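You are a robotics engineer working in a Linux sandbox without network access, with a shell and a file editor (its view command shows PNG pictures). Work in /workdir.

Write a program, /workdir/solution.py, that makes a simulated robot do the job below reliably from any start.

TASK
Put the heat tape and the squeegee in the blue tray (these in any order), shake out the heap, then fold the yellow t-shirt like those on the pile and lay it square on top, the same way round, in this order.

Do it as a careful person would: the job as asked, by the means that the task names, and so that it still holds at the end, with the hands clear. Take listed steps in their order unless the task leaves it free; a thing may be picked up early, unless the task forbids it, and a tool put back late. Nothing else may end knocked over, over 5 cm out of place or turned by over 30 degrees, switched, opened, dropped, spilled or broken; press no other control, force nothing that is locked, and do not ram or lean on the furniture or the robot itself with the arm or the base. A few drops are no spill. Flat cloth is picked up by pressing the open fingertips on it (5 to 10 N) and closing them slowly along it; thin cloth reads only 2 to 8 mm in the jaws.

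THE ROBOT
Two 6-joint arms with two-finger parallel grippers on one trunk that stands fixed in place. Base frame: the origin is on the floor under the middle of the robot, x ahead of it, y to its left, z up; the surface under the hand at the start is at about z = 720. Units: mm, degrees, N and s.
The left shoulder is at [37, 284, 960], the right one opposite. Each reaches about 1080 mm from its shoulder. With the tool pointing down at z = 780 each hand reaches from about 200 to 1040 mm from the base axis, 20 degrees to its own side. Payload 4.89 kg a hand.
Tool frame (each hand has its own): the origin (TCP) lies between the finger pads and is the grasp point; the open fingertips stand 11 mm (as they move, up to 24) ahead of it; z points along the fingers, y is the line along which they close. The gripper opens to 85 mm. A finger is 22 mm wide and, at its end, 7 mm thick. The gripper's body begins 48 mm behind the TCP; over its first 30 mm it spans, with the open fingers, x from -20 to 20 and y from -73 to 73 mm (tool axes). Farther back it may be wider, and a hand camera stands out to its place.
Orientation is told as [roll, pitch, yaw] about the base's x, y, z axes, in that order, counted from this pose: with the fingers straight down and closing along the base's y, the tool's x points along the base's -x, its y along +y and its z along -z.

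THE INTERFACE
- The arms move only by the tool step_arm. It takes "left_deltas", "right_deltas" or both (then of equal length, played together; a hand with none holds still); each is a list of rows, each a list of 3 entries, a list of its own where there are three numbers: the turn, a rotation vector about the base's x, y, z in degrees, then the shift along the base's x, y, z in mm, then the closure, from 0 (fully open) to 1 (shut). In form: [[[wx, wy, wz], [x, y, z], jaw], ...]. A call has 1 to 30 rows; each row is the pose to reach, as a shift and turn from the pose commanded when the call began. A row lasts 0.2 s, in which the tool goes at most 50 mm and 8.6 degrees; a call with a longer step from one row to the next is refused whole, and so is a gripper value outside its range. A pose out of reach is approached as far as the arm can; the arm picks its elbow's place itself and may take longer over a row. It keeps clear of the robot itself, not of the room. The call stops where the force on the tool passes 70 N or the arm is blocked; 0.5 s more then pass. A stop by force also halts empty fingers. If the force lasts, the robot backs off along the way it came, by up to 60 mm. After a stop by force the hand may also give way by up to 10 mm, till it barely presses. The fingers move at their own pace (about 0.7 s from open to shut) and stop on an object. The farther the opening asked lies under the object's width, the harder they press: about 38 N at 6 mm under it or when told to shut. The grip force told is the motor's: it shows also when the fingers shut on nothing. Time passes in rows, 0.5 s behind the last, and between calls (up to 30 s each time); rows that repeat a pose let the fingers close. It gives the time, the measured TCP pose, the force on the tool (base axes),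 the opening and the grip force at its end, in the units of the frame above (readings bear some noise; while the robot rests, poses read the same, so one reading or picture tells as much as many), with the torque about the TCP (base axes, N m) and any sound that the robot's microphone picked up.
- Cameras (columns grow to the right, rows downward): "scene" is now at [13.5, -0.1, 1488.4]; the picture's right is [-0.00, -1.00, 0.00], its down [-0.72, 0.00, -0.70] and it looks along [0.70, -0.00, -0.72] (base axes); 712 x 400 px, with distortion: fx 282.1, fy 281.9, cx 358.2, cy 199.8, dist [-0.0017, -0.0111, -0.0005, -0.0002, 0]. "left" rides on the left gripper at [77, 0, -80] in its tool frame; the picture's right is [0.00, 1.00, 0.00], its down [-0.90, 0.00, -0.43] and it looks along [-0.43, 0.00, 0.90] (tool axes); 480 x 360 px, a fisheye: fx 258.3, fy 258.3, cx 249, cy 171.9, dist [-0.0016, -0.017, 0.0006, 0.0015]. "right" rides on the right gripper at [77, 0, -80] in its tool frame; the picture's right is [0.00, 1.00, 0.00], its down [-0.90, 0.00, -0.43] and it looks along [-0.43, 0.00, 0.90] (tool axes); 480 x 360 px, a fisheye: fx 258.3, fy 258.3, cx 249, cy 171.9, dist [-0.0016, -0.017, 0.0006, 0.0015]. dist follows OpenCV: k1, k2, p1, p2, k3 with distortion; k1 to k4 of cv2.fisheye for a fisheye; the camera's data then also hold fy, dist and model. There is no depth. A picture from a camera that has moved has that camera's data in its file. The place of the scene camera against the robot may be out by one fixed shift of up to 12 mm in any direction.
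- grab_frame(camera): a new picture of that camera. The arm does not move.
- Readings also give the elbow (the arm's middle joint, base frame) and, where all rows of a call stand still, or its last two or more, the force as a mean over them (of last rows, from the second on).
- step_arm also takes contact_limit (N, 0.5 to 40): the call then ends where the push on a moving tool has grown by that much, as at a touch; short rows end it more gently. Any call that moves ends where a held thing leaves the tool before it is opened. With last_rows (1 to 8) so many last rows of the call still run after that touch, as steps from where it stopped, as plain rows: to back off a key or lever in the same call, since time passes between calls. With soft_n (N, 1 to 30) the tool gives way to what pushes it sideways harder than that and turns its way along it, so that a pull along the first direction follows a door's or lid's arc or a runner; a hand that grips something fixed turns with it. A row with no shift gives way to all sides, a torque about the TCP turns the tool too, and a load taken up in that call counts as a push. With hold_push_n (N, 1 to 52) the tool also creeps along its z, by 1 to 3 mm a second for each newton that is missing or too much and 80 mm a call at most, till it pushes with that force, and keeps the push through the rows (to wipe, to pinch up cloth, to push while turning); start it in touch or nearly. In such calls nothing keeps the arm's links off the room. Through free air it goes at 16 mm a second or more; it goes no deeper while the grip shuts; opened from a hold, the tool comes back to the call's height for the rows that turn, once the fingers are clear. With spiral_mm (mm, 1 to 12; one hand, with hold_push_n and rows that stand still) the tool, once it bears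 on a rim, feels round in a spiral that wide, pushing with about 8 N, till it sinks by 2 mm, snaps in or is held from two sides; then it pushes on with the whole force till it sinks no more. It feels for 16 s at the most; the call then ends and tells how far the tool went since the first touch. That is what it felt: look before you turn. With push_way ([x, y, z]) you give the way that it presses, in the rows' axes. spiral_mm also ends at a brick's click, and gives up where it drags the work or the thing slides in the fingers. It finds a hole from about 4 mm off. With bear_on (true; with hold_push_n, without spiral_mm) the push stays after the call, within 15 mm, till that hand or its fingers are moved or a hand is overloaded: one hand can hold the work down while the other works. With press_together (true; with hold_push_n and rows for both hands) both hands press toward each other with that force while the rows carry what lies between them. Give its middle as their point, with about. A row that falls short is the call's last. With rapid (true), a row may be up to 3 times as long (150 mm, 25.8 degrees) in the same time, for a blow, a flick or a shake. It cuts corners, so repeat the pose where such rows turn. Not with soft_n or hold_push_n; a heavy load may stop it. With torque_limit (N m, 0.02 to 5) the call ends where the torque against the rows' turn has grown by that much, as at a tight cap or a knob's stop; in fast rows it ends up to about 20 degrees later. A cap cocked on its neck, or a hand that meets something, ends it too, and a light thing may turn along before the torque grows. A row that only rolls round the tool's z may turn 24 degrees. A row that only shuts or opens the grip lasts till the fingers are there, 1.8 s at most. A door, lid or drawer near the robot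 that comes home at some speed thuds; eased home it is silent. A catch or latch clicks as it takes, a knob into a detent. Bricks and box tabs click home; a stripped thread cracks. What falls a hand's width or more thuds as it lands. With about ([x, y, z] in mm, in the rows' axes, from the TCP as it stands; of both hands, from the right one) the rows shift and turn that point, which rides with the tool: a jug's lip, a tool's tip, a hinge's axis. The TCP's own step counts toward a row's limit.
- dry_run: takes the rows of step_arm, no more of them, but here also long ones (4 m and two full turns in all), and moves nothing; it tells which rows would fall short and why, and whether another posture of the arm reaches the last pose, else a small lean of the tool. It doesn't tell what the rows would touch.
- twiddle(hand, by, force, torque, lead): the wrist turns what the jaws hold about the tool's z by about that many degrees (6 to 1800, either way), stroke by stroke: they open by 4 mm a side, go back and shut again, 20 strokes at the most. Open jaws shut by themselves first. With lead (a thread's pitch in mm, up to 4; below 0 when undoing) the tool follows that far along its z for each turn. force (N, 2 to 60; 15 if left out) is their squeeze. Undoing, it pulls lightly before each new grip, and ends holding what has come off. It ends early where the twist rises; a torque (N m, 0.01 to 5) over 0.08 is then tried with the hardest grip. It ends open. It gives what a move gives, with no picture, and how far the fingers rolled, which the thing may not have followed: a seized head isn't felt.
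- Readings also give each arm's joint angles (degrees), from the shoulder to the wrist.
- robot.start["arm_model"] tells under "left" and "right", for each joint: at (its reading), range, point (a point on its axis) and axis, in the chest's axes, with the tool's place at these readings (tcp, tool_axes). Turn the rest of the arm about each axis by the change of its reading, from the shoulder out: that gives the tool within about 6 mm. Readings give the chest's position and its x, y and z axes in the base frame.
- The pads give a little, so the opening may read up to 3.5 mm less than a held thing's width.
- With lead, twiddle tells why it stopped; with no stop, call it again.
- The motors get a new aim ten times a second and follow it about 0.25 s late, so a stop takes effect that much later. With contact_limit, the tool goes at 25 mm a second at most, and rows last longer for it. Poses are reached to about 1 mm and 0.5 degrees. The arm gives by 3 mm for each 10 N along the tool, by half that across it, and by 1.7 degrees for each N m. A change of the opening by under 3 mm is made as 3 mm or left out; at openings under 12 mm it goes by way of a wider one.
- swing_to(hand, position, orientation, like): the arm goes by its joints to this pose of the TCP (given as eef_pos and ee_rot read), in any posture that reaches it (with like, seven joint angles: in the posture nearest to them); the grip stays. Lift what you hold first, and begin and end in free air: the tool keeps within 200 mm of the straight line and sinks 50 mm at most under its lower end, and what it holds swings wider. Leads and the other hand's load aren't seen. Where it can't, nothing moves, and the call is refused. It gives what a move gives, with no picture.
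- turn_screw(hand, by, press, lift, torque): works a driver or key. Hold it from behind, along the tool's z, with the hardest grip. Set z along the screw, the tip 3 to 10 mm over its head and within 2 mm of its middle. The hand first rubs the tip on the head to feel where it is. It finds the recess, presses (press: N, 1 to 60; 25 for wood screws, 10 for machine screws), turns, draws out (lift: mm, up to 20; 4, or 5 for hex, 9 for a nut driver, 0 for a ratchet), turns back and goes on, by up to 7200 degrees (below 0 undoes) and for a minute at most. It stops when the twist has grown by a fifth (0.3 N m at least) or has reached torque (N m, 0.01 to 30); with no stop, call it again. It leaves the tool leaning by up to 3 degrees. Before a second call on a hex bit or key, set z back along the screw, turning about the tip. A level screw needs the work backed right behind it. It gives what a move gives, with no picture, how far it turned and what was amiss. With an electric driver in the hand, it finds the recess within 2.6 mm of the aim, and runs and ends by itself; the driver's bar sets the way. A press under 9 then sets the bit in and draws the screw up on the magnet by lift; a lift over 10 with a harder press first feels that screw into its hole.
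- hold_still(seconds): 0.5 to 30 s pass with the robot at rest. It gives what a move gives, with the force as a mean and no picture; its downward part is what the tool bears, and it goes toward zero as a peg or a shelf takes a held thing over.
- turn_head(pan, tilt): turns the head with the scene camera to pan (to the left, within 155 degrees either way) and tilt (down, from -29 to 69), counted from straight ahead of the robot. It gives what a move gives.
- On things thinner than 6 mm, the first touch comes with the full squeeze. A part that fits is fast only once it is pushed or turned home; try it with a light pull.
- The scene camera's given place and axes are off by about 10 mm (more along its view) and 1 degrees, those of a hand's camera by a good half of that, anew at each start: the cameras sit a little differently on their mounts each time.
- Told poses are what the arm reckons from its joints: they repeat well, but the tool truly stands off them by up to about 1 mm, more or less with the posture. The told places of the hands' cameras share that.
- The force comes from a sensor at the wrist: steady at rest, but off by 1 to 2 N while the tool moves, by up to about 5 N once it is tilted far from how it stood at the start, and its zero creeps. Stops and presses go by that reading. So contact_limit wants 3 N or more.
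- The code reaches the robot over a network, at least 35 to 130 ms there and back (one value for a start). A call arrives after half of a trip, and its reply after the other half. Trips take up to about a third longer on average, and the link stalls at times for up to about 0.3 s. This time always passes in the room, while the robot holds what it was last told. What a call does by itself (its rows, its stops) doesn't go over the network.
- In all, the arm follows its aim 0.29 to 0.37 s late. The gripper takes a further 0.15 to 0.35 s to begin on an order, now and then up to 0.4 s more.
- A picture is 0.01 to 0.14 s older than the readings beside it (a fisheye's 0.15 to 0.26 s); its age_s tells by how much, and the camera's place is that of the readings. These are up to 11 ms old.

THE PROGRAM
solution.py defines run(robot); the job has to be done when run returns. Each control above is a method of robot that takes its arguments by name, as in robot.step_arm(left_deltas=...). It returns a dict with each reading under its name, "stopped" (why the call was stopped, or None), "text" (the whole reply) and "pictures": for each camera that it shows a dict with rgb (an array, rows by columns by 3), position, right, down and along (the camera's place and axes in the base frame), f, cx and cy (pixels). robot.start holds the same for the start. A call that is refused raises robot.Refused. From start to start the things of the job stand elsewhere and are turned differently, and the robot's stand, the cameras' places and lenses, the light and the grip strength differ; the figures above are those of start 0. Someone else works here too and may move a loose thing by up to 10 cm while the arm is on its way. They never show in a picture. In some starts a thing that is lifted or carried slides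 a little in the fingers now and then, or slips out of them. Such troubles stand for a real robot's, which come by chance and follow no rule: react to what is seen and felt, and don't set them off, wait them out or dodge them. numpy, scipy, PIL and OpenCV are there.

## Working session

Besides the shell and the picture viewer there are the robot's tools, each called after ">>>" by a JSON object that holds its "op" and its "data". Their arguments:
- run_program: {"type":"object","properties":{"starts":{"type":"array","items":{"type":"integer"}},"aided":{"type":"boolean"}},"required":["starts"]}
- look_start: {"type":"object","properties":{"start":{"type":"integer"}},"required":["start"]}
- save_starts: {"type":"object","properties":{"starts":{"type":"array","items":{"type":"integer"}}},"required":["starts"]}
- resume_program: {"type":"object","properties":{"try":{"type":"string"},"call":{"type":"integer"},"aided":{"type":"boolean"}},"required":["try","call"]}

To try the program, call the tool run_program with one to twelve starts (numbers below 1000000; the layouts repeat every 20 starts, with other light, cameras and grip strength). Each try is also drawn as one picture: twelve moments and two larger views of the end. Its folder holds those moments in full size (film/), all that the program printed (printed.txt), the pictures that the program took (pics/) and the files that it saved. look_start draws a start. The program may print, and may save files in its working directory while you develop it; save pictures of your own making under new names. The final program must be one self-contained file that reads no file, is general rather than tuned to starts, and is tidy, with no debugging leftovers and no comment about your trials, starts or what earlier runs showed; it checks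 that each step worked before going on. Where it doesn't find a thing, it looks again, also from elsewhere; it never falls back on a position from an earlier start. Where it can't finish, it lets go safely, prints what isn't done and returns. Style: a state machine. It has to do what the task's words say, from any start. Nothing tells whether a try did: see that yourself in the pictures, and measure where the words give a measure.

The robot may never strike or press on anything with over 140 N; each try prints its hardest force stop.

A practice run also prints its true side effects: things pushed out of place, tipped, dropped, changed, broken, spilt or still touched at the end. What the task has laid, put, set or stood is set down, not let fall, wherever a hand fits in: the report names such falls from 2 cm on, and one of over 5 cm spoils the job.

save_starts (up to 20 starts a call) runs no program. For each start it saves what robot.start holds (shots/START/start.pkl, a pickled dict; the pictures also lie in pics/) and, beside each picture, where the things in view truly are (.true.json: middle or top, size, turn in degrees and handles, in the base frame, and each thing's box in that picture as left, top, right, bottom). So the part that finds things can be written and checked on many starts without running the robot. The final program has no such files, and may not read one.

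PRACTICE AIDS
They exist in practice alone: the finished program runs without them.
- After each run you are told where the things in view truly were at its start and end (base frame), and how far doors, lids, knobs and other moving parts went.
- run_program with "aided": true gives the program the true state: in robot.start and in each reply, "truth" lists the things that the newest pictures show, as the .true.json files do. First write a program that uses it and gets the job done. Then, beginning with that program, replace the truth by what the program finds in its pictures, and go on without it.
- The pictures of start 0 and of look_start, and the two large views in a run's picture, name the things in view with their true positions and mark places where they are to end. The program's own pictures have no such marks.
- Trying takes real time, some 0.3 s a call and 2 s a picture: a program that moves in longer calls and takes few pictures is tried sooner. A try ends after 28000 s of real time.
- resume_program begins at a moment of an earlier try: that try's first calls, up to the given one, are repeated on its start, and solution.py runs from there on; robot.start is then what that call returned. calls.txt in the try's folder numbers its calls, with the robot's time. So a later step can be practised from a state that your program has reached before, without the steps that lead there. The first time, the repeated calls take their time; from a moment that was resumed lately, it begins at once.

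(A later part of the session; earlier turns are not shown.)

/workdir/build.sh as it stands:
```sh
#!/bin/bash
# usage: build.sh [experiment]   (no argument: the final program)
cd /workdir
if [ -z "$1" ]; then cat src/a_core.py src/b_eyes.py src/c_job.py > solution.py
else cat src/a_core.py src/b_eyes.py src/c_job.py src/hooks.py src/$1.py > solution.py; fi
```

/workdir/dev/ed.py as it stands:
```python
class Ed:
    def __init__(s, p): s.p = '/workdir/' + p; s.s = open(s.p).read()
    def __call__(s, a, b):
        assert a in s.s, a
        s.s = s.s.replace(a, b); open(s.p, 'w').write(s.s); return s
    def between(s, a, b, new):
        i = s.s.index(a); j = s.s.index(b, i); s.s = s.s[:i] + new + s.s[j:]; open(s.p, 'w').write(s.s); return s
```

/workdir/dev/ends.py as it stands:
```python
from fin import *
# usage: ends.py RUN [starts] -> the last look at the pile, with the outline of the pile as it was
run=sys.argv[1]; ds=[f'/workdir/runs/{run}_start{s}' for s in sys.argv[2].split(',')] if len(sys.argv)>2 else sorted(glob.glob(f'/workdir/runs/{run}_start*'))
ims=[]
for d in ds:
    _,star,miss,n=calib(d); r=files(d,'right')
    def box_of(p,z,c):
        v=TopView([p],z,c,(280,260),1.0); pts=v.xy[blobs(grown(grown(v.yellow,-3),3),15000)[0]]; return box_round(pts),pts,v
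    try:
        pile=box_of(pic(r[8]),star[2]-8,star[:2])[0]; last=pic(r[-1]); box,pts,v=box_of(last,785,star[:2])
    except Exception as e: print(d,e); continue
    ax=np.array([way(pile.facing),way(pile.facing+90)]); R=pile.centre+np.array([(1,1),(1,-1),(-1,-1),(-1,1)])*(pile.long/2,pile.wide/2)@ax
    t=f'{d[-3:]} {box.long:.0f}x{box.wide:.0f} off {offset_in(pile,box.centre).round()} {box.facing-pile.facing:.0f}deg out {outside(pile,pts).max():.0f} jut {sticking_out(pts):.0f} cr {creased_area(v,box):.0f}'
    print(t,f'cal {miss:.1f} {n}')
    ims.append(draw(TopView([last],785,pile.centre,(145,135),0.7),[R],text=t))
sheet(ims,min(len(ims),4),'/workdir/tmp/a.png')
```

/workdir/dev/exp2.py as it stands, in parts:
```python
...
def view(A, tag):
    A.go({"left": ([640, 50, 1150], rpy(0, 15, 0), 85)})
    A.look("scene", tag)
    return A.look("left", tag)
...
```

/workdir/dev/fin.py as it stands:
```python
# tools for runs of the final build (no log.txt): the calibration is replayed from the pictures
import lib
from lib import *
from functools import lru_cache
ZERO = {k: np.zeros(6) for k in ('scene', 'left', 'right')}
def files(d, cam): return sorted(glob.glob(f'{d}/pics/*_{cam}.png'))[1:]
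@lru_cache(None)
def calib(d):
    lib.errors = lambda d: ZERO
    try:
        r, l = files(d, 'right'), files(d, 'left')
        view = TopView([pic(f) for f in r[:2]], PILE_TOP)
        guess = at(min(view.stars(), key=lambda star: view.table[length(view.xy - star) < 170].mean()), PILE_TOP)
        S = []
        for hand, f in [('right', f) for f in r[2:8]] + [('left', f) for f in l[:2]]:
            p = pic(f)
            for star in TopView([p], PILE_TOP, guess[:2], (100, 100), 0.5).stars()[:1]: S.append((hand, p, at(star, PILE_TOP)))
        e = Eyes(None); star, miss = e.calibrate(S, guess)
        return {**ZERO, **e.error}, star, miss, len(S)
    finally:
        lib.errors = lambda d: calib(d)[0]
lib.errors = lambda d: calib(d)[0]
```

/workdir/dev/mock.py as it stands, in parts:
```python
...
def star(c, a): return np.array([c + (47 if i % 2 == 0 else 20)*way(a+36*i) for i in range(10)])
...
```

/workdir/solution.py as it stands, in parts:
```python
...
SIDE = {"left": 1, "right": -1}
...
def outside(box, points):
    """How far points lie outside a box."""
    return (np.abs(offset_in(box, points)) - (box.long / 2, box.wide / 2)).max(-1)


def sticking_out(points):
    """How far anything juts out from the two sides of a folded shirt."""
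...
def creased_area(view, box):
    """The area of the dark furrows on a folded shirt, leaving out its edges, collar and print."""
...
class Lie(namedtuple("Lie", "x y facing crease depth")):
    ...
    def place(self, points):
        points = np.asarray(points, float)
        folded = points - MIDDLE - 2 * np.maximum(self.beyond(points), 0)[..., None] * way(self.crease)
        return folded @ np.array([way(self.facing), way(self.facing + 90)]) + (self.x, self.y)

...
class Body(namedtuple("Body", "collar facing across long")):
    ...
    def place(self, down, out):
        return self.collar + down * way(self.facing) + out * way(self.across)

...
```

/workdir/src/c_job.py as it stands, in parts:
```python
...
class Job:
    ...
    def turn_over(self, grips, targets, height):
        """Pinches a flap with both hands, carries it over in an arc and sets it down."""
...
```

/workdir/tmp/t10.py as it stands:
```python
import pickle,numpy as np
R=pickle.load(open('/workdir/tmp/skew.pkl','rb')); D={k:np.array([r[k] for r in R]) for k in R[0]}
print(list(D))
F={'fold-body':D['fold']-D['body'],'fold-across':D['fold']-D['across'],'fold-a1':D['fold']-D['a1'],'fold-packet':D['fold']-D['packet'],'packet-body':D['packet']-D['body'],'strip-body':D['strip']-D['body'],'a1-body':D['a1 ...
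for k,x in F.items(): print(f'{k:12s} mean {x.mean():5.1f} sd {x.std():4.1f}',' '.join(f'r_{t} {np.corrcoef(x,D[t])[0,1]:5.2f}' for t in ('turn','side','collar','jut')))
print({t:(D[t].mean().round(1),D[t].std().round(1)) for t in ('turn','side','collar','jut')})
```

```bash
cd /workdir && cat > tmp/e7.py <<'EOF'
import sys; sys.path[:0]=['/workdir/dev','/workdir']
from ed import Ed
e=Ed('src/c_job.py')
e('''    FOLD_AT = (91.0, 82.0)  # how far from the shirt's middle its sides are folded, at the collar and at the hem
''','''    FOLD_AT = (91.0, 82.0)  # how far from the shirt's middle its sides are folded, at the collar and at the hem
    HEM_AT = {"left": (17.5, 68.0), "right": (10.5, -62.0)}  # where the hem is laid so that both halves hang in line
''')
e('''        self.turn_over(grips, {hand: body.place(top + 14 + bite.depth, 65 * side) for hand, side in SIDE.items()}, 26)
''','''        self.turn_over(grips, {hand: body.place(top + down + bite.depth, out) for hand, (down, out) in self.HEM_AT.items()}, 26)
''')
e('''        square = covered and star is not None and outside(place, star[:2]) < 0 and overhang < 16
        if square and sticking_out(points) < 11 and creased_area(view, box) < 110:
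''','''        centred = covered and star is not None and outside(place, star[:2]) < 0 and overhang < 16
        square = len(points) * view.cell ** 2 > 0.875 * box.long * box.wide and sticking_out(points) < 11
        if centred and square and creased_area(view, box) < 110:
''')
EOF
python3 tmp/e7.py; ./build.sh x0 && G='tight|SETB|Error|line |Done|done' timeout 550 python3 dev/mock.py 0,SH,SS,flat 2>&1 | cut -c1-200 | tail; ./build.sh && python3 -m py_compile solution.py && mkdir -p old/src_025 && cp src/*.py old/src_025/ && cp solution.py old/solution_025.py; awk 'length>132' solution.py | wc -l
```

```text
Done.
start 0 ok 329 s 215 calls
1
```

```bash
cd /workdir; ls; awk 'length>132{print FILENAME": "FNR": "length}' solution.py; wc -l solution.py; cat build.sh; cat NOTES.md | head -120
```

```text
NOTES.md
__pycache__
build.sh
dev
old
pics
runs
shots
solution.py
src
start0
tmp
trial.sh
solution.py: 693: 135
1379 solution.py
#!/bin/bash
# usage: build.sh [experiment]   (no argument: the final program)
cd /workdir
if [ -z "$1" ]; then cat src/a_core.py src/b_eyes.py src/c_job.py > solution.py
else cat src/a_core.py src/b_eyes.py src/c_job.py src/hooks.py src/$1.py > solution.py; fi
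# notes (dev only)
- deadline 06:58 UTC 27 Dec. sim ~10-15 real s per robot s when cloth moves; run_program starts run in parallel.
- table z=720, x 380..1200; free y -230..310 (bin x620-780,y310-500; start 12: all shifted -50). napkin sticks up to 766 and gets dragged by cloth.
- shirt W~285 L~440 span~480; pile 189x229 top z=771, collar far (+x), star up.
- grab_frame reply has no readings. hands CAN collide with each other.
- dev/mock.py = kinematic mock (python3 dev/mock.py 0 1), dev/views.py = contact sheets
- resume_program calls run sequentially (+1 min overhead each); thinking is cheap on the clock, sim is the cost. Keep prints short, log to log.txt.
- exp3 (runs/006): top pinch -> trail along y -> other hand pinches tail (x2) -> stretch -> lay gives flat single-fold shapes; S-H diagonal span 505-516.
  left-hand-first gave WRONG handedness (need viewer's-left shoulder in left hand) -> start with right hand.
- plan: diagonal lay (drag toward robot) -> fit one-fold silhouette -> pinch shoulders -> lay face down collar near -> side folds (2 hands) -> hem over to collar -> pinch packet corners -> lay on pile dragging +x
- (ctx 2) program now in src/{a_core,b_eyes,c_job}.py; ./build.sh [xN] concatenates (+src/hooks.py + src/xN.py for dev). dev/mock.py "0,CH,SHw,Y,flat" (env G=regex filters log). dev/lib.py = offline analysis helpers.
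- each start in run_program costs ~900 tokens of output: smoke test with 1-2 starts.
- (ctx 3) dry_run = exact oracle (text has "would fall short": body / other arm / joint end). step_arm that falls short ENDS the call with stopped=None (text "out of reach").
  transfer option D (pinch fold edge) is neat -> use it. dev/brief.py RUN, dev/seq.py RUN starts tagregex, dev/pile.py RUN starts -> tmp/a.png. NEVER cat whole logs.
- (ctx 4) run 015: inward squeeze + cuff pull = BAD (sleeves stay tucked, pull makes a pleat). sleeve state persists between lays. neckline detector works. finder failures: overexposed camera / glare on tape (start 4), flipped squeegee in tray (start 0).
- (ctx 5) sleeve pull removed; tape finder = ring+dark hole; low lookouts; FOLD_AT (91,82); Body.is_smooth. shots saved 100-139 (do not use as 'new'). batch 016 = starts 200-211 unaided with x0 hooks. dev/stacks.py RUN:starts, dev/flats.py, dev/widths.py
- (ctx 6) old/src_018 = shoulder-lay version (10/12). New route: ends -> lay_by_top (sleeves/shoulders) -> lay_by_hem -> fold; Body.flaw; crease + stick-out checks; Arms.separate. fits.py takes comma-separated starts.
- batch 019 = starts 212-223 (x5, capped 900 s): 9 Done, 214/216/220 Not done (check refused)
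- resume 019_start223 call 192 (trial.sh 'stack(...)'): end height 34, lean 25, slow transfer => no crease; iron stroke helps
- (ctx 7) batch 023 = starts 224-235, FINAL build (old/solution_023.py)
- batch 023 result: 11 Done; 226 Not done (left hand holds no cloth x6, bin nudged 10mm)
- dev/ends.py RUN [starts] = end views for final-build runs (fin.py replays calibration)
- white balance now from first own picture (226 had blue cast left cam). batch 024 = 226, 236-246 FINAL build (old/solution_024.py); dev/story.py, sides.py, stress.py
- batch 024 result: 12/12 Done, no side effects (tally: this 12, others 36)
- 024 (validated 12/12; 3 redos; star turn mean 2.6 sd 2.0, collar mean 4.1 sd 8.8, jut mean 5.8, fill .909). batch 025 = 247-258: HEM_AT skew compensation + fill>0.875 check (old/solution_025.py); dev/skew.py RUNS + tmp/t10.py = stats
```

```bash
cd /workdir; sed -n 686,697p solution.py; diff old/solution_024.py solution.py
```

```text
TIME_ALLOWED, TIME_TO_REDO, TIME_TO_FOLD = 2000.0, 600.0, 250.0
# Hand, yaw, sideways lean and offset from the pile's print of the views that calibrate the hand cameras.
STAR_VIEWS = (("right", 0, 0, (30, 180, 350)), ("right", 0, 0, (30, -200, 350)), ("right", 160, 0, (30, 0, 130)),
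              ("right", 90, 20, (30, 0, 130)), ("right", 90, -25, (30, 0, 130)), ("right", 0, 0, (30, 0, 100)),
              ("left", 0, -30, (30, 100, 380)), ("left", 0, -35, (30, 0, 130)))

Thing = namedtuple("Thing", "name find z reach width slot")
Thing.__doc__ = "How a thing is found, how high and how far from its middle it shows, its width in the jaws and its place in the tray."
TRAY = Thing("tray", find_tray, TRAY_RIM - 2, 130.0, None, None)
TAPE = Thing("heat tape", find_tape, 750.0, 70.0, 54.0, 33.0)
SQUEEGEE = Thing("squeegee", find_squeegee, 745.0, 70.0, 36.0, -38.0)
SQUEEGEE_BY_ENDS = SQUEEGEE._replace(width=70.0)
769a770
>     HEM_AT = {"left": (17.5, 68.0), "right": (10.5, -62.0)}  # where the hem is laid so that both halves hang in line
1291c1292
<         self.turn_over(grips, {hand: body.place(top + 14 + bite.depth, 65 * side) for hand, side in SIDE.items()}, 26)
---
>         self.turn_over(grips, {hand: body.place(top + down + bite.depth, out) for hand, (down, out) in self.HEM_AT.items()}, 26)
1341,1342c1342,1344
<         square = covered and star is not None and outside(place, star[:2]) < 0 and overhang < 16
<         if square and sticking_out(points) < 11 and creased_area(view, box) < 110:
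---
>         centred = covered and star is not None and outside(place, star[:2]) < 0 and overhang < 16
>         square = len(points) * view.cell ** 2 > 0.875 * box.long * box.wide and sticking_out(points) < 11
>         if centred and square and creased_area(view, box) < 110:
```

```bash
cd /workdir; grep -n "Thing.__doc__" src/*.py; python3 - <<'E'
p='src/c_job.py'
s=open(p).read()
old='Thing.__doc__ = "How a thing is found, how high and how far from its middle it shows, its width in the jaws and its place in the tray."'
new='Thing.__doc__ = "How a thing is found, how high and how far from its middle it shows, its width in the jaws, its tray slot."'
assert old in s
open(p,'w').write(s.replace(old,new))
E
./build.sh; awk 'length>132{print FILENAME": "FNR": "length}' solution.py; python3 -c "import ast;ast.parse(open('solution.py').read())"; cp solution.py old/solution_025.py; cp src/a_core.py src/b_eyes.py src/c_job.py old/src_025/; tail -20 solution.py
```

```text
src/c_job.py:14:Thing.__doc__ = "How a thing is found, how high and how far from its middle it shows, its width in the jaws and its place in the tray."
        self.arms.move(Leg(self.arms.shifted(["right"], (0, 0, 380)), 150))
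        self.check_hold(["right"])
        self.resume = self.inspect
        return self.shake_and_pass

    def recover(self):
        """Goes on with a shirt that still hangs from a hand; else lets go and starts again from what can be seen."""
        arms = self.arms
        holders = [hand for hand in HANDS if arms.holds(hand) and arms.pose[hand].tip[2] > TABLE + 130]
        if holders and self.middle is not None and self.setbacks < 3:
            self.holder = holders[0]
            arms.separate()
            arms.move(Leg(arms.shifted([OTHER[self.holder]], width=60.0)), SETTLE)
            return self.lay_by_ends
        self.stand_clear()
        return self.resume


def run(robot):
    Job(robot).work()
```

>>> {"op": "run_program", "data": {"starts": [247,248,249,250,251,252,253,254,255,256,257,258]}}

```text
start 247: the program ran to its end; ended at 470 s after 264 calls; force stops 0; side effects: none; picture: runs/025_start247/film.png
truly, at the start (base frame, mm): heat tape middle [786.0, -288.0, 739.0], turned -90.0 degrees; tee tray top [887.0, -348.0, 733.0], turned -90.0 degrees; squeegee middle [787.0, -398.0, 740.0], turned -90.0 degrees; yellow t-shirt middle [647.0, 35.0, 748.0], its own corners (two of the hem, then the upper outer ends) [[696.0, -9.0, 722.0], [708.0, 82.0, 722.0], [693.0, 119.0, 721.0], [650.0, -58.0, 721.0]], the middle of its top edge [567.0, 98.0, 722.0], 20% lying open; folded yellow t-shirt middle [609.0, -351.0, 760.0], turned -89.0 degrees; folded yellow t-shirt middle [608.0, -348.0, 739.0], turned -91.0 degrees; shirt board middle [707.0, -348.0, 724.0], turned -90.0 degrees; napkin middle [701.0, 403.0, 738.0], its own corners [[625.0, 484.0, 725.0], [630.0, 325.0, 724.0], [775.0, 314.0, 734.0], [774.0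, 483.0, 725.0]], 36% lying open; white bin middle [702.0, 405.0, 740.0], turned -90.0 degrees; blue tray middle [887.0, -348.0, 744.0], turned -90.0 degrees
truly, at the end (base frame, mm): heat tape middle [888.0, -315.0, 743.0], turned -90.0 degrees; tee tray top [887.0, -348.0, 733.0], turned -90.0 degrees; squeegee middle [886.0, -385.0, 744.0], turned -90.0 degrees; yellow t-shirt middle [598.0, -352.0, 785.0], its own corners (two of the hem, then the upper outer ends) [[696.0, -312.0, 776.0], [702.0, -383.0, 776.0], [611.0, -400.0, 782.0], [624.0, -306.0, 784.0]], the middle of its top edge [708.0, -348.0, 772.0], 26% lying open; folded yellow t-shirt middle [609.0, -351.0, 760.0], turned -89.0 degrees; folded yellow t-shirt middle [608.0, -348.0, 739.0], turned -91.0 degrees; napkin middle [701.0, 403.0, 738.0], its own corners [[625.0, 484.0, 725.0], [630.0, 325.0, 724.0], [775.0, 314.0, 734.0], [774.0, 483.0, 725.0]], 36% lying open; white bin middle [702.0, 405.0, 740.0], turned -90.0 degrees; shirt board middle [707.0, -348.0, 724.0], turned -90.0 degrees
Setback: the squeegee is not between the fingers.
Done.

start 248: the program ran to its end; ended at 892 s after 463 calls; force stops 0; side effects: none; picture: runs/025_start248/film.png
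truly, at the start (base frame, mm): heat tape middle [774.0, -336.0, 739.0], turned -96.0 degrees; tee tray top [867.0, -406.0, 733.0], turned -96.0 degrees; squeegee middle [762.0, -445.0, 740.0], turned -96.0 degrees; yellow t-shirt middle [648.0, 36.0, 748.0], its own corners (two of the hem, then the upper outer ends) [[704.0, 2.0, 722.0], [700.0, 93.0, 722.0], [679.0, 128.0, 721.0], [668.0, -55.0, 721.0]], the middle of its top edge [559.0, 84.0, 722.0], 21% lying open; folded yellow t-shirt middle [591.0, -379.0, 760.0], turned -95.0 degrees; folded yellow t-shirt middle [590.0, -380.0, 739.0], turned -98.0 degrees; shirt board middle [688.0, -387.0, 724.0], turned -96.0 degrees; blue tray middle [867.0, -406.0, 744.0], turned -96.0 degrees; napkin middle [701.0, 403.0, 738.0], its own corners [[625.0, 484.0, 725.0], [630.0, 325.0, 724.0], [775.0, 314.0, 734.0], [774.0, 483.0, 725.0]], 36% lying open; white bin middle [702.0, 405.0, 740.0], turned -90.0 degrees
truly, at the end (base frame, mm): heat tape middle [873.0, -373.0, 743.0], turned -96.0 degrees; tee tray top [867.0, -406.0, 733.0], turned -96.0 degrees; squeegee middle [866.0, -443.0, 744.0], turned -96.0 degrees; yellow t-shirt middle [592.0, -376.0, 784.0], its own corners (two of the hem, then the upper outer ends) [[693.0, -357.0, 776.0], [684.0, -412.0, 776.0], [628.0, -414.0, 784.0], [628.0, -355.0, 782.0]], the middle of its top edge [708.0, -373.0, 770.0], 27% lying open; folded yellow t-shirt middle [591.0, -379.0, 760.0], turned -95.0 degrees; folded yellow t-shirt middle [590.0, -380.0, 739.0], turned -98.0 degrees; napkin middle [701.0, 403.0, 738.0], its own corners [[625.0, 484.0, 725.0], [630.0, 325.0, 724.0], [775.0, 314.0, 734.0], [774.0, 483.0, 725.0]], 36% lying open; shirt board middle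 [688.0, -387.0, 724.0], turned -96.0 degrees; white bin middle [702.0, 405.0, 740.0], turned -90.0 degrees
Setback: the left hand holds no cloth.
Done.

start 249: the program ran to its end; ended at 519 s after 283 calls; force stops 0; side effects: none; picture: runs/025_start249/film.png
truly, at the start (base frame, mm): heat tape middle [770.0, -327.0, 739.0], turned -108.0 degrees; tee tray top [847.0, -415.0, 733.0], turned -108.0 degrees; squeegee middle [737.0, -432.0, 740.0], turned -108.0 degrees; yellow t-shirt middle [629.0, 46.0, 748.0], its own corners (two of the hem, then the upper outer ends) [[564.0, 53.0, 722.0], [607.0, -28.0, 722.0], [641.0, -50.0, 721.0], [573.0, 119.0, 721.0]], the middle of its top edge [731.0, 40.0, 722.0], 20% lying open; napkin middle [701.0, 403.0, 738.0], its own corners [[625.0, 484.0, 725.0], [630.0, 325.0, 724.0], [775.0, 314.0, 734.0], [774.0, 483.0, 725.0]], 36% lying open; folded yellow t-shirt middle [582.0, -334.0, 760.0], turned -106.0 degrees; white bin middle [702.0, 405.0, 740.0], turned -90.0 degrees; folded yellow t-shirt middle [581.0, -330.0, 739.0], turned -109.0 degrees
truly, at the end (base frame, mm): heat tape middle [859.0, -383.0, 743.0], turned -108.0 degrees; tee tray top [847.0, -415.0, 733.0], turned -108.0 degrees; squeegee middle [837.0, -451.0, 744.0], turned -108.0 degrees; yellow t-shirt middle [582.0, -330.0, 785.0], its own corners (two of the hem, then the upper outer ends) [[697.0, -312.0, 775.0], [657.0, -368.0, 780.0], [596.0, -390.0, 780.0], [602.0, -295.0, 780.0]], the middle of its top edge [695.0, -347.0, 771.0], 26% lying open; folded yellow t-shirt middle [582.0, -334.0, 760.0], turned -106.0 degrees; folded yellow t-shirt middle [581.0, -330.0, 739.0], turned -109.0 degrees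; napkin middle [701.0, 403.0, 738.0], its own corners [[625.0, 484.0, 725.0], [630.0, 325.0, 724.0], [775.0, 314.0, 734.0], [774.0, 483.0, 725.0]], 36% lying open; shirt board middle [676.0, -360.0, 724.0], turned -108.0 degrees; white bin middle [702.0, 405.0, 740.0], turned -90.0 degrees
Done.

start 250: the program ran to its end; ended at 1284 s after 631 calls; force stops 0; side effects: none; picture: runs/025_start250/film.png
truly, at the start (base frame, mm): heat tape middle [773.0, -282.0, 739.0], turned -94.0 degrees; tee tray top [869.0, -348.0, 733.0], turned -94.0 degrees; squeegee middle [766.0, -391.0, 740.0], turned -94.0 degrees; yellow t-shirt middle [632.0, 36.0, 748.0], its own corners (two of the hem, then the upper outer ends) [[587.0, -12.0, 722.0], [678.0, -26.0, 722.0], [715.0, -12.0, 721.0], [539.0, 34.0, 721.0]], the middle of its top edge [696.0, 115.0, 722.0], 20% lying open; folded yellow t-shirt middle [592.0, -333.0, 760.0], turned -93.0 degrees; folded yellow t-shirt middle [591.0, -332.0, 739.0], turned -95.0 degrees; shirt board middle [689.0, -336.0, 724.0], turned -94.0 degrees; blue tray middle [869.0, -348.0, 744.0], turned -94.0 degrees; napkin middle [702.0, 403.0, 738.0], its own corners [[626.0, 484.0, 725.0], [630.0, 325.0, 724.0], [775.0, 313.0, 734.0], [775.0, 483.0, 725.0]], 36% lying open; white bin middle [702.0, 405.0, 740.0], turned -90.0 degrees
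truly, at the end (base frame, mm): heat tape middle [873.0, -315.0, 743.0], turned -94.0 degrees; tee tray top [869.0, -348.0, 733.0], turned -94.0 degrees; squeegee middle [867.0, -385.0, 744.0], turned -93.0 degrees; yellow t-shirt middle [591.0, -334.0, 784.0], its own corners (two of the hem, then the upper outer ends) [[690.0, -294.0, 779.0], [693.0, -372.0, 778.0], [629.0, -361.0, 780.0], [642.0, -276.0, 794.0]], the middle of its top edge [703.0, -342.0, 773.0], 27% lying open; folded yellow t-shirt middle [592.0, -333.0, 760.0], turned -93.0 degrees; folded yellow t-shirt middle [591.0, -332.0, 739.0], turned -95.0 degrees; napkin middle [702.0, 403.0, 738.0], its own corners [[626.0, 484.0, 725.0], [630.0, 325.0, 724.0], [775.0, 313.0, 734.0], [775.0, 483.0, 725.0]], 36% lying open; white bin middle [702.0, 405.0, 740.0], turned -90.0 degrees; shirt board middle [689.0, -336.0, 724.0], turned -94.0 degrees
Setback: the arms were stopped: stopped in row 13 (left hand): the held thing left the tool; the commanded pose is now the measured one.
Done.

start 251: the program ran to its end; ended at 795 s after 437 calls; force stops 0; side effects: none; picture: runs/025_start251/film.png
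truly, at the start (base frame, mm): heat tape middle [785.0, -331.0, 739.0], turned -93.0 degrees; tee tray top [882.0, -397.0, 733.0], turned -93.0 degrees; squeegee middle [779.0, -441.0, 740.0], turned -93.0 degrees; yellow t-shirt middle [630.0, 39.0, 748.0], its own corners (two of the hem, then the upper outer ends) [[571.0, 9.0, 722.0], [652.0, -35.0, 722.0], [692.0, -34.0, 721.0], [542.0, 69.0, 721.0]], the middle of its top edge [717.0, 91.0, 722.0], 20% lying open; folded yellow t-shirt middle [605.0, -383.0, 760.0], turned -92.0 degrees; folded yellow t-shirt middle [603.0, -382.0, 739.0], turned -95.0 degrees; shirt board middle [702.0, -386.0, 724.0], turned -93.0 degrees; blue tray middle [882.0, -397.0, 744.0], turned -93.0 degrees; napkin middle [702.0, 403.0, 738.0], its own corners [[626.0, 484.0, 725.0], [630.0, 325.0, 724.0], [775.0, 313.0, 734.0], [775.0, 483.0, 725.0]], 36% lying open; white bin middle [702.0, 405.0, 740.0], turned -90.0 degrees
truly, at the end (base frame, mm): heat tape middle [885.0, -365.0, 743.0], turned -93.0 degrees; tee tray top [882.0, -397.0, 733.0], turned -93.0 degrees; squeegee middle [881.0, -434.0, 744.0], turned -93.0 degrees; yellow t-shirt middle [603.0, -386.0, 785.0], its own corners (two of the hem, then the upper outer ends) [[696.0, -357.0, 782.0], [689.0, -460.0, 777.0], [660.0, -421.0, 786.0], [646.0, -342.0, 781.0]], the middle of its top edge [716.0, -396.0, 772.0], 27% lying open; folded yellow t-shirt middle [605.0, -383.0, 760.0], turned -92.0 degrees; folded yellow t-shirt middle [603.0, -383.0, 739.0], turned -95.0 degrees; napkin middle [702.0, 403.0, 738.0], its own corners [[626.0, 484.0, 725.0], [630.0, 325.0, 724.0], [775.0, 313.0, 734.0], [775.0, 483.0, 725.0]], 36% lying open; white bin middle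 [702.0, 405.0, 740.0], turned -90.0 degrees; shirt board middle [702.0, -386.0, 724.0], turned -93.0 degrees
Setback: the arms were stopped: stopped in row 2 (left hand): the held thing left the tool; the commanded pose is now the measured one.
Done.

start 252: the program ran to its end; ended at 710 s after 392 calls; force stops 0; side effects: none; picture: runs/025_start252/film.png
truly, at the start (base frame, mm): heat tape middle [766.0, -351.0, 739.0], turned -105.0 degrees; tee tray top [848.0, -435.0, 733.0], turned -105.0 degrees; squeegee middle [738.0, -457.0, 740.0], turned -105.0 degrees; yellow t-shirt middle [641.0, -18.0, 748.0], its own corners (two of the hem, then the upper outer ends) [[651.0, -83.0, 722.0], [718.0, -19.0, 722.0], [729.0, 20.0, 721.0], [585.0, -93.0, 721.0]], the middle of its top edge [617.0, 81.0, 722.0], 20% lying open; folded yellow t-shirt middle [579.0, -367.0, 760.0], turned -104.0 degrees; shirt board middle [674.0, -389.0, 724.0], turned -105.0 degrees; folded yellow t-shirt middle [577.0, -365.0, 739.0], turned -106.0 degrees; blue tray middle [848.0, -435.0, 744.0], turned -105.0 degrees; napkin middle [702.0, 353.0, 738.0], its own corners [[626.0, 434.0, 725.0], [630.0, 275.0, 724.0], [775.0, 263.0, 734.0], [775.0, 433.0, 725.0]], 36% lying open; white bin middle [702.0, 355.0, 740.0], turned -90.0 degrees
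truly, at the end (base frame, mm): heat tape middle [858.0, -403.0, 743.0], turned -145.0 degrees; tee tray top [848.0, -435.0, 733.0], turned -105.0 degrees; squeegee middle [838.0, -471.0, 744.0], turned -105.0 degrees; yellow t-shirt middle [570.0, -363.0, 785.0], its own corners (two of the hem, then the upper outer ends) [[675.0, -348.0, 780.0], [663.0, -403.0, 785.0], [578.0, -406.0, 779.0], [620.0, -330.0, 784.0]], the middle of its top edge [678.0, -379.0, 772.0], 26% lying open; folded yellow t-shirt middle [579.0, -367.0, 760.0], turned -104.0 degrees; folded yellow t-shirt middle [577.0, -365.0, 739.0], turned -106.0 degrees; shirt board middle [674.0, -389.0, 724.0], turned -105.0 degrees; napkin middle [702.0, 353.0, 738.0], its own corners [[626.0, 434.0, 725.0], [630.0, 275.0, 724.0], [775.0, 263.0, 734.0], [775.0, 433.0, 725.0]], 36% lying open; white bin middle [702.0, 355.0, 740.0], turned -90.0 degrees
Setback: something is in the way of the fingers at the heat tape.
Setback: the right hand holds no cloth.
Done.

start 253: the program ran to its end; ended at 393 s after 240 calls; force stops 0; side effects: none; picture: runs/025_start253/film.png
truly, at the start (base frame, mm): heat tape middle [765.0, -287.0, 739.0], turned -84.0 degrees; tee tray top [871.0, -337.0, 733.0], turned -84.0 degrees; squeegee middle [776.0, -396.0, 740.0], turned -84.0 degrees; yellow t-shirt middle [641.0, 54.0, 748.0], its own corners (two of the hem, then the upper outer ends) [[639.0, 119.0, 722.0], [565.0, 65.0, 722.0], [548.0, 28.0, 721.0], [706.0, 121.0, 721.0]], the middle of its top edge [651.0, -48.0, 722.0], 20% lying open; folded yellow t-shirt middle [595.0, -368.0, 760.0], turned -83.0 degrees; folded yellow t-shirt middle [596.0, -360.0, 739.0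], turned -86.0 degrees; shirt board middle [692.0, -355.0, 724.0], turned -84.0 degrees; napkin middle [701.0, 403.0, 738.0], its own corners [[625.0, 484.0, 725.0], [630.0, 325.0, 724.0], [775.0, 314.0, 734.0], [774.0, 483.0, 725.0]], 36% lying open; white bin middle [702.0, 405.0, 740.0], turned -90.0 degrees; blue tray middle [871.0, -337.0, 744.0], turned -84.0 degrees
truly, at the end (base frame, mm): heat tape middle [868.0, -304.0, 743.0], turned -84.0 degrees; tee tray top [871.0, -337.0, 733.0], turned -84.0 degrees; squeegee middle [875.0, -375.0, 744.0], turned -84.0 degrees; yellow t-shirt middle [585.0, -369.0, 783.0], its own corners (two of the hem, then the upper outer ends) [[678.0, -312.0, 778.0], [688.0, -379.0, 776.0], [600.0, -418.0, 780.0], [637.0, -390.0, 795.0]], the middle of its top edge [697.0, -349.0, 772.0], 28% lying open; folded yellow t-shirt middle [595.0, -368.0, 760.0], turned -83.0 degrees; folded yellow t-shirt middle [596.0, -360.0, 739.0], turned -86.0 degrees; napkin middle [701.0, 403.0, 738.0], its own corners [[625.0, 484.0, 725.0], [630.0, 325.0, 724.0], [775.0, 314.0, 734.0], [774.0, 483.0, 725.0]], 36% lying open; white bin middle [702.0, 405.0, 740.0], turned -90.0 degrees; shirt board middle [692.0, -355.0, 724.0], turned -84.0 degrees
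Done.

start 254: the program ran to its end; ended at 557 s after 293 calls; force stops 0; side effects: none; picture: runs/025_start254/film.png
truly, at the start (base frame, mm): heat tape middle [777.0, -320.0, 739.0], turned -97.0 degrees; tee tray top [869.0, -392.0, 733.0], turned -97.0 degrees; squeegee middle [763.0, -429.0, 740.0], turned -97.0 degrees; yellow t-shirt middle [632.0, 35.0, 748.0], its own corners (two of the hem, then the upper outer ends) [[590.0, -15.0, 722.0], [681.0, -24.0, 722.0], [718.0, -8.0, 721.0], [539.0, 29.0, 721.0]], the middle of its top edge [693.0, 117.0, 722.0], 20% lying open; folded yellow t-shirt middle [593.0, -361.0, 760.0], turned -96.0 degrees; folded yellow t-shirt middle [592.0, -363.0, 739.0], turned -98.0 degrees; napkin middle [702.0, 403.0, 738.0], its own corners [[626.0, 484.0, 725.0], [630.0, 325.0, 724.0], [775.0, 313.0, 734.0], [775.0, 483.0, 725.0]], 36% lying open; shirt board middle [690.0, -370.0, 724.0], turned -97.0 degrees; white bin middle [702.0, 405.0, 740.0], turned -90.0 degrees; blue tray middle [869.0, -392.0, 744.0], turned -97.0 degrees
truly, at the end (base frame, mm): heat tape middle [875.0, -359.0, 743.0], turned -97.0 degrees; tee tray top [869.0, -392.0, 733.0], turned -97.0 degrees; squeegee middle [864.0, -429.0, 744.0], turned -97.0 degrees; yellow t-shirt middle [589.0, -358.0, 786.0], its own corners (two of the hem, then the upper outer ends) [[690.0, -313.0, 775.0], [679.0, -427.0, 772.0], [638.0, -383.0, 788.0], [620.0, -325.0, 788.0]], the middle of its top edge [706.0, -342.0, 772.0], 27% lying open; folded yellow t-shirt middle [593.0, -361.0, 760.0], turned -96.0 degrees; folded yellow t-shirt middle [592.0, -363.0, 739.0], turned -98.0 degrees; napkin middle [702.0, 403.0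, 738.0], its own corners [[626.0, 484.0, 725.0], [630.0, 325.0, 724.0], [775.0, 313.0, 734.0], [775.0, 483.0, 725.0]], 36% lying open; white bin middle [702.0, 405.0, 740.0], turned -90.0 degrees; shirt board middle [690.0, -370.0, 724.0], turned -97.0 degrees
Done.

start 255: the program ran to its end; ended at 532 s after 284 calls; force stops 0; side effects: none; picture: runs/025_start255/film.png
truly, at the start (base frame, mm): heat tape middle [741.0, -287.0, 739.0], turned -92.0 degrees; tee tray top [839.0, -350.0, 733.0], turned -92.0 degrees; squeegee middle [738.0, -397.0, 740.0], turned -92.0 degrees; yellow t-shirt middle [631.0, 49.0, 748.0], its own corners (two of the hem, then the upper outer ends) [[572.0, 78.0, 722.0], [585.0, -13.0, 722.0], [610.0, -45.0, 721.0], [602.0, 137.0, 721.0]], the middle of its top edge [725.0, 10.0, 722.0], 20% lying open; shirt board middle [659.0, -345.0, 724.0], turned -92.0 degrees; folded yellow t-shirt middle [562.0, -345.0, 760.0], turned -91.0 degrees; blue tray middle [839.0, -350.0, 744.0], turned -92.0 degrees; folded yellow t-shirt middle [560.0, -343.0, 739.0], turned -93.0 degrees; napkin middle [701.0, 403.0, 738.0], its own corners [[625.0, 484.0, 725.0], [630.0, 325.0, 724.0], [775.0, 314.0, 734.0], [774.0, 483.0, 725.0]], 36% lying open; white bin middle [702.0, 405.0, 740.0], turned -90.0 degrees
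truly, at the end (base frame, mm): heat tape middle [842.0, -318.0, 743.0], turned -92.0 degrees; tee tray top [839.0, -350.0, 733.0], turned -92.0 degrees; squeegee middle [839.0, -388.0, 744.0], turned -92.0 degrees; yellow t-shirt middle [558.0, -347.0, 784.0], its own corners (two of the hem, then the upper outer ends) [[655.0, -309.0, 776.0], [645.0, -380.0, 775.0], [585.0, -391.0, 784.0], [562.0, -314.0, 780.0]], the middle of its top edge [676.0, -359.0, 772.0], 27% lying open; folded yellow t-shirt middle [562.0, -345.0, 760.0], turned -91.0 degrees; folded yellow t-shirt middle [560.0, -343.0, 739.0], turned -93.0 degrees; shirt board middle [659.0, -345.0, 724.0], turned -92.0 degrees; napkin middle [701.0, 403.0, 738.0], its own corners [[625.0, 484.0, 725.0], [630.0, 325.0, 724.0], [775.0, 314.0, 734.0], [774.0, 483.0, 725.0]], 36% lying open; white bin middle [702.0, 405.0, 740.0], turned -90.0 degrees
Done.

start 256: the program ran to its end; ended at 979 s after 485 calls; force stops 0; side effects: none; picture: runs/025_start256/film.png
truly, at the start (base frame, mm): heat tape middle [744.0, -298.0, 739.0], turned -98.0 degrees; tee tray top [835.0, -372.0, 733.0], turned -98.0 degrees; squeegee middle [728.0, -407.0, 740.0], turned -98.0 degrees; yellow t-shirt middle [632.0, 35.0, 748.0], its own corners (two of the hem, then the upper outer ends) [[590.0, -15.0, 722.0], [682.0, -24.0, 722.0], [719.0, -7.0, 721.0], [539.0, 28.0, 721.0]], the middle of its top edge [692.0, 118.0, 722.0], 20% lying open; folded yellow t-shirt middle [560.0, -335.0, 760.0], turned -97.0 degrees; folded yellow t-shirt middle [558.0, -338.0, 739.0], turned -100.0 degrees; shirt board middle [657.0, -346.0, 724.0], turned -98.0 degrees; napkin middle [702.0,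 403.0, 738.0], its own corners [[626.0, 484.0, 725.0], [630.0, 325.0, 724.0], [775.0, 313.0, 734.0], [775.0, 483.0, 725.0]], 36% lying open; blue tray middle [835.0, -372.0, 744.0], turned -98.0 degrees; white bin middle [702.0, 405.0, 740.0], turned -90.0 degrees
truly, at the end (base frame, mm): heat tape middle [841.0, -339.0, 743.0], turned -98.0 degrees; tee tray top [835.0, -372.0, 733.0], turned -98.0 degrees; squeegee middle [830.0, -410.0, 744.0], turned -98.0 degrees; yellow t-shirt middle [551.0, -330.0, 784.0], its own corners (two of the hem, then the upper outer ends) [[656.0, -300.0, 776.0], [633.0, -358.0, 777.0], [578.0, -366.0, 787.0], [579.0, -314.0, 785.0]], the middle of its top edge [668.0, -326.0, 772.0], 27% lying open; folded yellow t-shirt middle [560.0, -335.0, 760.0], turned -97.0 degrees; folded yellow t-shirt middle [558.0, -338.0, 739.0], turned -100.0 degrees; shirt board middle [657.0, -346.0, 724.0], turned -98.0 degrees; napkin middle [702.0, 403.0, 738.0], its own corners [[626.0, 484.0, 725.0], [630.0, 325.0, 724.0], [775.0, 313.0, 734.0], [775.0, 483.0, 725.0]], 36% lying open; white bin middle [702.0, 405.0, 740.0], turned -90.0 degrees
Setback: the left hand holds no cloth.
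Done.

start 257: the program ran to its end; ended at 413 s after 233 calls; force stops 0; side effects: none; picture: runs/025_start257/film.png
truly, at the start (base frame, mm): heat tape middle [775.0, -341.0, 739.0], turned -97.0 degrees; tee tray top [867.0, -413.0, 733.0], turned -97.0 degrees; squeegee middle [762.0, -450.0, 740.0], turned -97.0 degrees; yellow t-shirt middle [647.0, 51.0, 748.0], its own corners (two of the hem, then the upper outer ends) [[683.0, 106.0, 722.0], [591.0, 104.0, 722.0], [556.0, 83.0, 721.0], [738.0, 69.0, 721.0]], the middle of its top edge [597.0, -38.0, 722.0], 20% lying open; folded yellow t-shirt middle [592.0, -381.0, 760.0], turned -96.0 degrees; folded yellow t-shirt middle [590.0, -383.0, 739.0], turned -99.0 degrees; shirt board middle [689.0, -390.0, 724.0], turned -97.0 degrees; napkin middle [701.0, 403.0, 738.0], its own corners [[625.0, 484.0, 725.0], [630.0, 325.0, 724.0], [775.0, 314.0, 734.0], [774.0, 483.0, 725.0]], 36% lying open; white bin middle [702.0, 405.0, 740.0], turned -90.0 degrees; blue tray middle [867.0, -413.0, 744.0], turned -97.0 degrees
truly, at the end (base frame, mm): heat tape middle [874.0, -380.0, 743.0], turned -97.0 degrees; tee tray top [867.0, -413.0, 733.0], turned -97.0 degrees; squeegee middle [863.0, -451.0, 744.0], turned -97.0 degrees; yellow t-shirt middle [590.0, -380.0, 784.0], its own corners (two of the hem, then the upper outer ends) [[687.0, -345.0, 778.0], [684.0, -418.0, 777.0], [610.0, -433.0, 785.0], [616.0, -338.0, 779.0]], the middle of its top edge [705.0, -385.0, 771.0], 26% lying open; folded yellow t-shirt middle [592.0, -381.0, 760.0], turned -96.0 degrees; folded yellow t-shirt middle [590.0, -383.0, 739.0], turned -99.0 degrees; napkin middle [701.0, 403.0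, 738.0], its own corners [[625.0, 484.0, 725.0], [630.0, 325.0, 724.0], [775.0, 314.0, 734.0], [774.0, 483.0, 725.0]], 36% lying open; shirt board middle [689.0, -390.0, 724.0], turned -97.0 degrees; white bin middle [702.0, 405.0, 740.0], turned -90.0 degrees
Done.

start 258: the program ran to its end; ended at 591 s after 309 calls; force stops 0; side effects: none; picture: runs/025_start258/film.png
truly, at the start (base frame, mm): heat tape middle [779.0, -298.0, 739.0], turned -96.0 degrees; tee tray top [872.0, -369.0, 733.0], turned -96.0 degrees; squeegee middle [767.0, -407.0, 740.0], turned -96.0 degrees; yellow t-shirt middle [633.0, 51.0, 748.0], its own corners (two of the hem, then the upper outer ends) [[582.0, 93.0, 722.0], [574.0, 1.0, 722.0], [590.0, -36.0, 721.0], [625.0, 144.0, 721.0]], the middle of its top edge [715.0, -9.0, 722.0], 21% lying open; folded yellow t-shirt middle [596.0, -341.0, 760.0], turned -95.0 degrees; shirt board middle [693.0, -349.0, 724.0], turned -96.0 degrees; folded yellow t-shirt middle [594.0, -342.0, 739.0], turned -98.0 degrees; blue tray middle [872.0, -369.0, 744.0], turned -96.0 degrees; napkin middle [701.0, 403.0, 738.0], its own corners [[625.0, 484.0, 725.0], [630.0, 325.0, 724.0], [775.0, 314.0, 734.0], [774.0, 483.0, 725.0]], 36% lying open; white bin middle [702.0, 405.0, 740.0], turned -90.0 degrees
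truly, at the end (base frame, mm): heat tape middle [877.0, -336.0, 743.0], turned -96.0 degrees; tee tray top [872.0, -369.0, 733.0], turned -96.0 degrees; squeegee middle [867.0, -406.0, 744.0], turned -96.0 degrees; yellow t-shirt middle [582.0, -339.0, 783.0], its own corners (two of the hem, then the upper outer ends) [[683.0, -320.0, 777.0], [694.0, -383.0, 776.0], [573.0, -384.0, 779.0], [582.0, -301.0, 779.0]], the middle of its top edge [696.0, -344.0, 772.0], 27% lying open; folded yellow t-shirt middle [596.0, -341.0, 760.0], turned -95.0 degrees; folded yellow t-shirt middle [594.0, -342.0, 739.0], turned -98.0 degrees; napkin middle [701.0, 403.0, 738.0], its own corners [[625.0, 484.0, 725.0], [630.0, 325.0, 724.0], [775.0, 314.0, 734.0], [774.0, 483.0, 725.0]], 36% lying open; white bin middle [702.0, 405.0, 740.0], turned -90.0 degrees; shirt board middle [693.0, -349.0, 724.0], turned -96.0 degrees
Setback: the left hand holds no cloth.
Done.
```

```bash
cd /workdir; cd dev; python3 ends.py 025 2>&1 | tail -20; python3 skew.py 025 2>&1 | tail -20; python3 ../tmp/t10.py | tail -20
```

```text
247 221x180 off [-3. -1.] -0deg out -0 jut 6 cr 0 cal 0.3 8
248 237x181 off [5. 1.] 4deg out 12 jut 7 cr 4 cal 0.3 8
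249 232x186 off [3. 1.] 5deg out 9 jut 7 cr 88 cal 0.6 8
250 234x187 off [ 5. -7.] 2deg out 9 jut 4 cr 0 cal 0.2 8
251 231x184 off [ 5. -3.] 0deg out 7 jut 2 cr 0 cal 0.6 8
252 223x177 off [-1.  2.] 1deg out -1 jut 2 cr 0 cal 0.4 8
253 228x190 off [0. 2.] 1deg out 7 jut 6 cr 0 cal 0.4 8
254 233x183 off [4. 2.] 4deg out 9 jut 4 cr 0 cal 0.5 8
255 231x182 off [ 5. -2.] -4deg out 10 jut 6 cr 28 cal 0.2 8
256 230x187 off [1. 0.] 7deg out 11 jut 9 cr 0 cal 0.6 8
257 230x180 off [3. 2.] 2deg out 5 jut 4 cr 0 cal 0.4 8
258 228x187 off [-0. -0.] 2deg out 2 jut 7 cr 0 cal 0.5 8
247 turn 0.4 side -1.1 collar -0.1 jut 5.9 body -0.1 across 0.0 strip -0.7 a1 0.1 a2 -1.2 hem 3.8 packet 0.6 fold -0.7 offc 4.7 offf 8.5
248 turn 2.7 side -0.6 collar 6.0 jut 14.2 body -0.9 across 0.4 strip 0.0 a1 0.4 a2 -1.5 hem 2.2 packet 1.7 fold 1.2 offc 1.0 offf 7.0
248 turn 4.2 side 2.4 collar 12.6 jut 6.7 body 2.6 across 0.9 strip 0.6 a1 0.6 a2 1.8 hem -0.5 packet 1.3 fold 0.2 offc 8.3 offf 6.8
249 turn 3.4 side 4.4 collar 12.8 jut 6.7 body 3.2 across 1.5 strip 0.0 a1 0.2 a2 0.8 hem -3.1 packet 0.4 fold -0.7 offc 13.2 offf 9.8
250 turn 5.1 side -0.9 collar 11.6 jut 11.4 body -1.8 across -0.6 strip -2.0 a1 -2.0 a2 -3.0 hem 1.5 packet -2.0 fold 0.3 offc 8.4 offf 10.1
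250 turn -0.9 side -13.1 collar -15.2 jut 3.6 body -1.0 across 0.0 strip -2.0 a1 -3.0 a2 -2.0 hem -2.2 packet -2.6 fold -0.8 offc 11.9 offf 10.8
251 turn 5.5 side -3.1 collar 10.2 jut 10.0 body -2.3 across -1.1 strip -2.2 a1 -2.1 a2 -3.0 hem 1.1 packet -1.1 fold -1.6 offc 5.0 offf 6.4
251 turn -0.1 side 4.6 collar 4.5 jut 2.0 body 0.2 across -2.9 strip 0.0 a1 -2.7 a2 0.5 hem -6.1 packet -1.4 fold -1.8 offc 7.8 offf 0.6
252 turn 4.1 side 0.8 collar 10.7 jut 2.4 body -0.5 across 2.1 strip 0.0 a1 0.4 a2 -2.2 hem 1.1 packet 0.0 fold 1.9 offc 4.4 offf 10.8
253 turn 0.8 side -9.4 collar -7.4 jut 5.5 body -2.2 across 1.2 strip -0.8 a1 -1.6 a2 -2.5 hem 2.1 packet -1.1 fold 1.8 offc 1.3 offf 3.2
254 turn 7.7 side 5.8 collar 24.7 jut 4.2 body -1.5 across -0.3 strip -1.8 a1 -1.5 a2 -1.8 hem -2.4 packet -2.8 fold -1.0 offc 1.3 offf 5.2
255 turn -5.3 side -8.8 collar -21.7 jut 6.0 body -1.1 across 0.0 strip -2.6 a1 -2.7 a2 -3.2 hem 3.8 packet -1.2 fold -1.3 offc 9.7 offf 9.7
256 turn 3.7 side 2.3 collar 11.2 jut 13.0 body -0.8 across 0.4 strip -0.9 a1 -0.6 a2 -1.2 hem 2.4 packet 0.0 fold -0.1 offc 1.6 offf 5.9
256 turn 5.0 side 5.9 collar 18.3 jut 9.0 body 2.9 across 1.2 strip 0.6 a1 -0.0 a2 3.1 hem -1.9 packet 0.0 fold 0.2 offc 8.6 offf 5.1
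257 turn 4.1 side -3.1 collar 7.0 jut 4.4 body -0.8 across 0.9 strip -1.7 a1 -1.9 a2 -1.3 hem 1.5 packet -1.8 fold -1.2 offc 7.3 offf 8.3
258 turn 3.2 side -5.1 collar 2.8 jut 6.7 body -4.1 across -1.1 strip -2.9 a1 -2.9 a2 -3.5 hem 1.0 packet -1.2 fold -0.6 offc 2.6 offf 8.5
['turn', 'side', 'collar', 'jut', 'body', 'across', 'strip', 'a1', 'a2', 'hem', 'packet', 'fold', 'offc', 'offf']
fold-body    mean   0.3 sd  2.2 r_turn  0.01 r_side -0.51 r_collar -0.23 r_jut  0.15
fold-across  mean  -0.4 sd  1.0 r_turn -0.01 r_side -0.05 r_collar -0.03 r_jut  0.18
fold-a1      mean   0.9 sd  1.1 r_turn -0.24 r_side -0.66 r_collar -0.47 r_jut -0.12
fold-packet  mean   0.5 sd  1.3 r_turn  0.12 r_side -0.38 r_collar -0.10 r_jut -0.24
packet-body  mean  -0.2 sd  1.7 r_turn -0.07 r_side -0.37 r_collar -0.23 r_jut  0.38
strip-body   mean  -0.5 sd  1.2 r_turn  0.03 r_side -0.33 r_collar -0.14 r_jut  0.10
a1-body      mean  -0.7 sd  1.5 r_turn  0.21 r_side -0.24 r_collar  0.02 r_jut  0.32
a2-a1        mean  -0.1 sd  1.6 r_turn -0.06 r_side  0.29 r_collar  0.10 r_jut -0.28
hem-strip    mean   1.3 sd  3.2 r_turn -0.22 r_side -0.57 r_collar -0.41 r_jut  0.34
shear        mean   0.7 sd  1.8 r_turn  0.02 r_side -0.60 r_collar -0.27 r_jut  0.09
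offc         mean   6.1 sd  3.8 r_turn -0.31 r_side -0.07 r_collar -0.23 r_jut -0.28
offf         mean   7.3 sd  2.8 r_turn -0.10 r_side -0.35 r_collar -0.23 r_jut  0.03
body         mean  -0.5 sd  1.9 r_turn  0.08 r_side  0.56 r_collar  0.32 r_jut -0.05
{'turn': (np.float64(2.7), np.float64(3.0)), 'side': (np.float64(-1.2), np.float64(5.5)), 'collar': (np.float64(5.5), np.float64(11.5)), 'jut': (np.float64(7.0), np.float64(3.5))}
```

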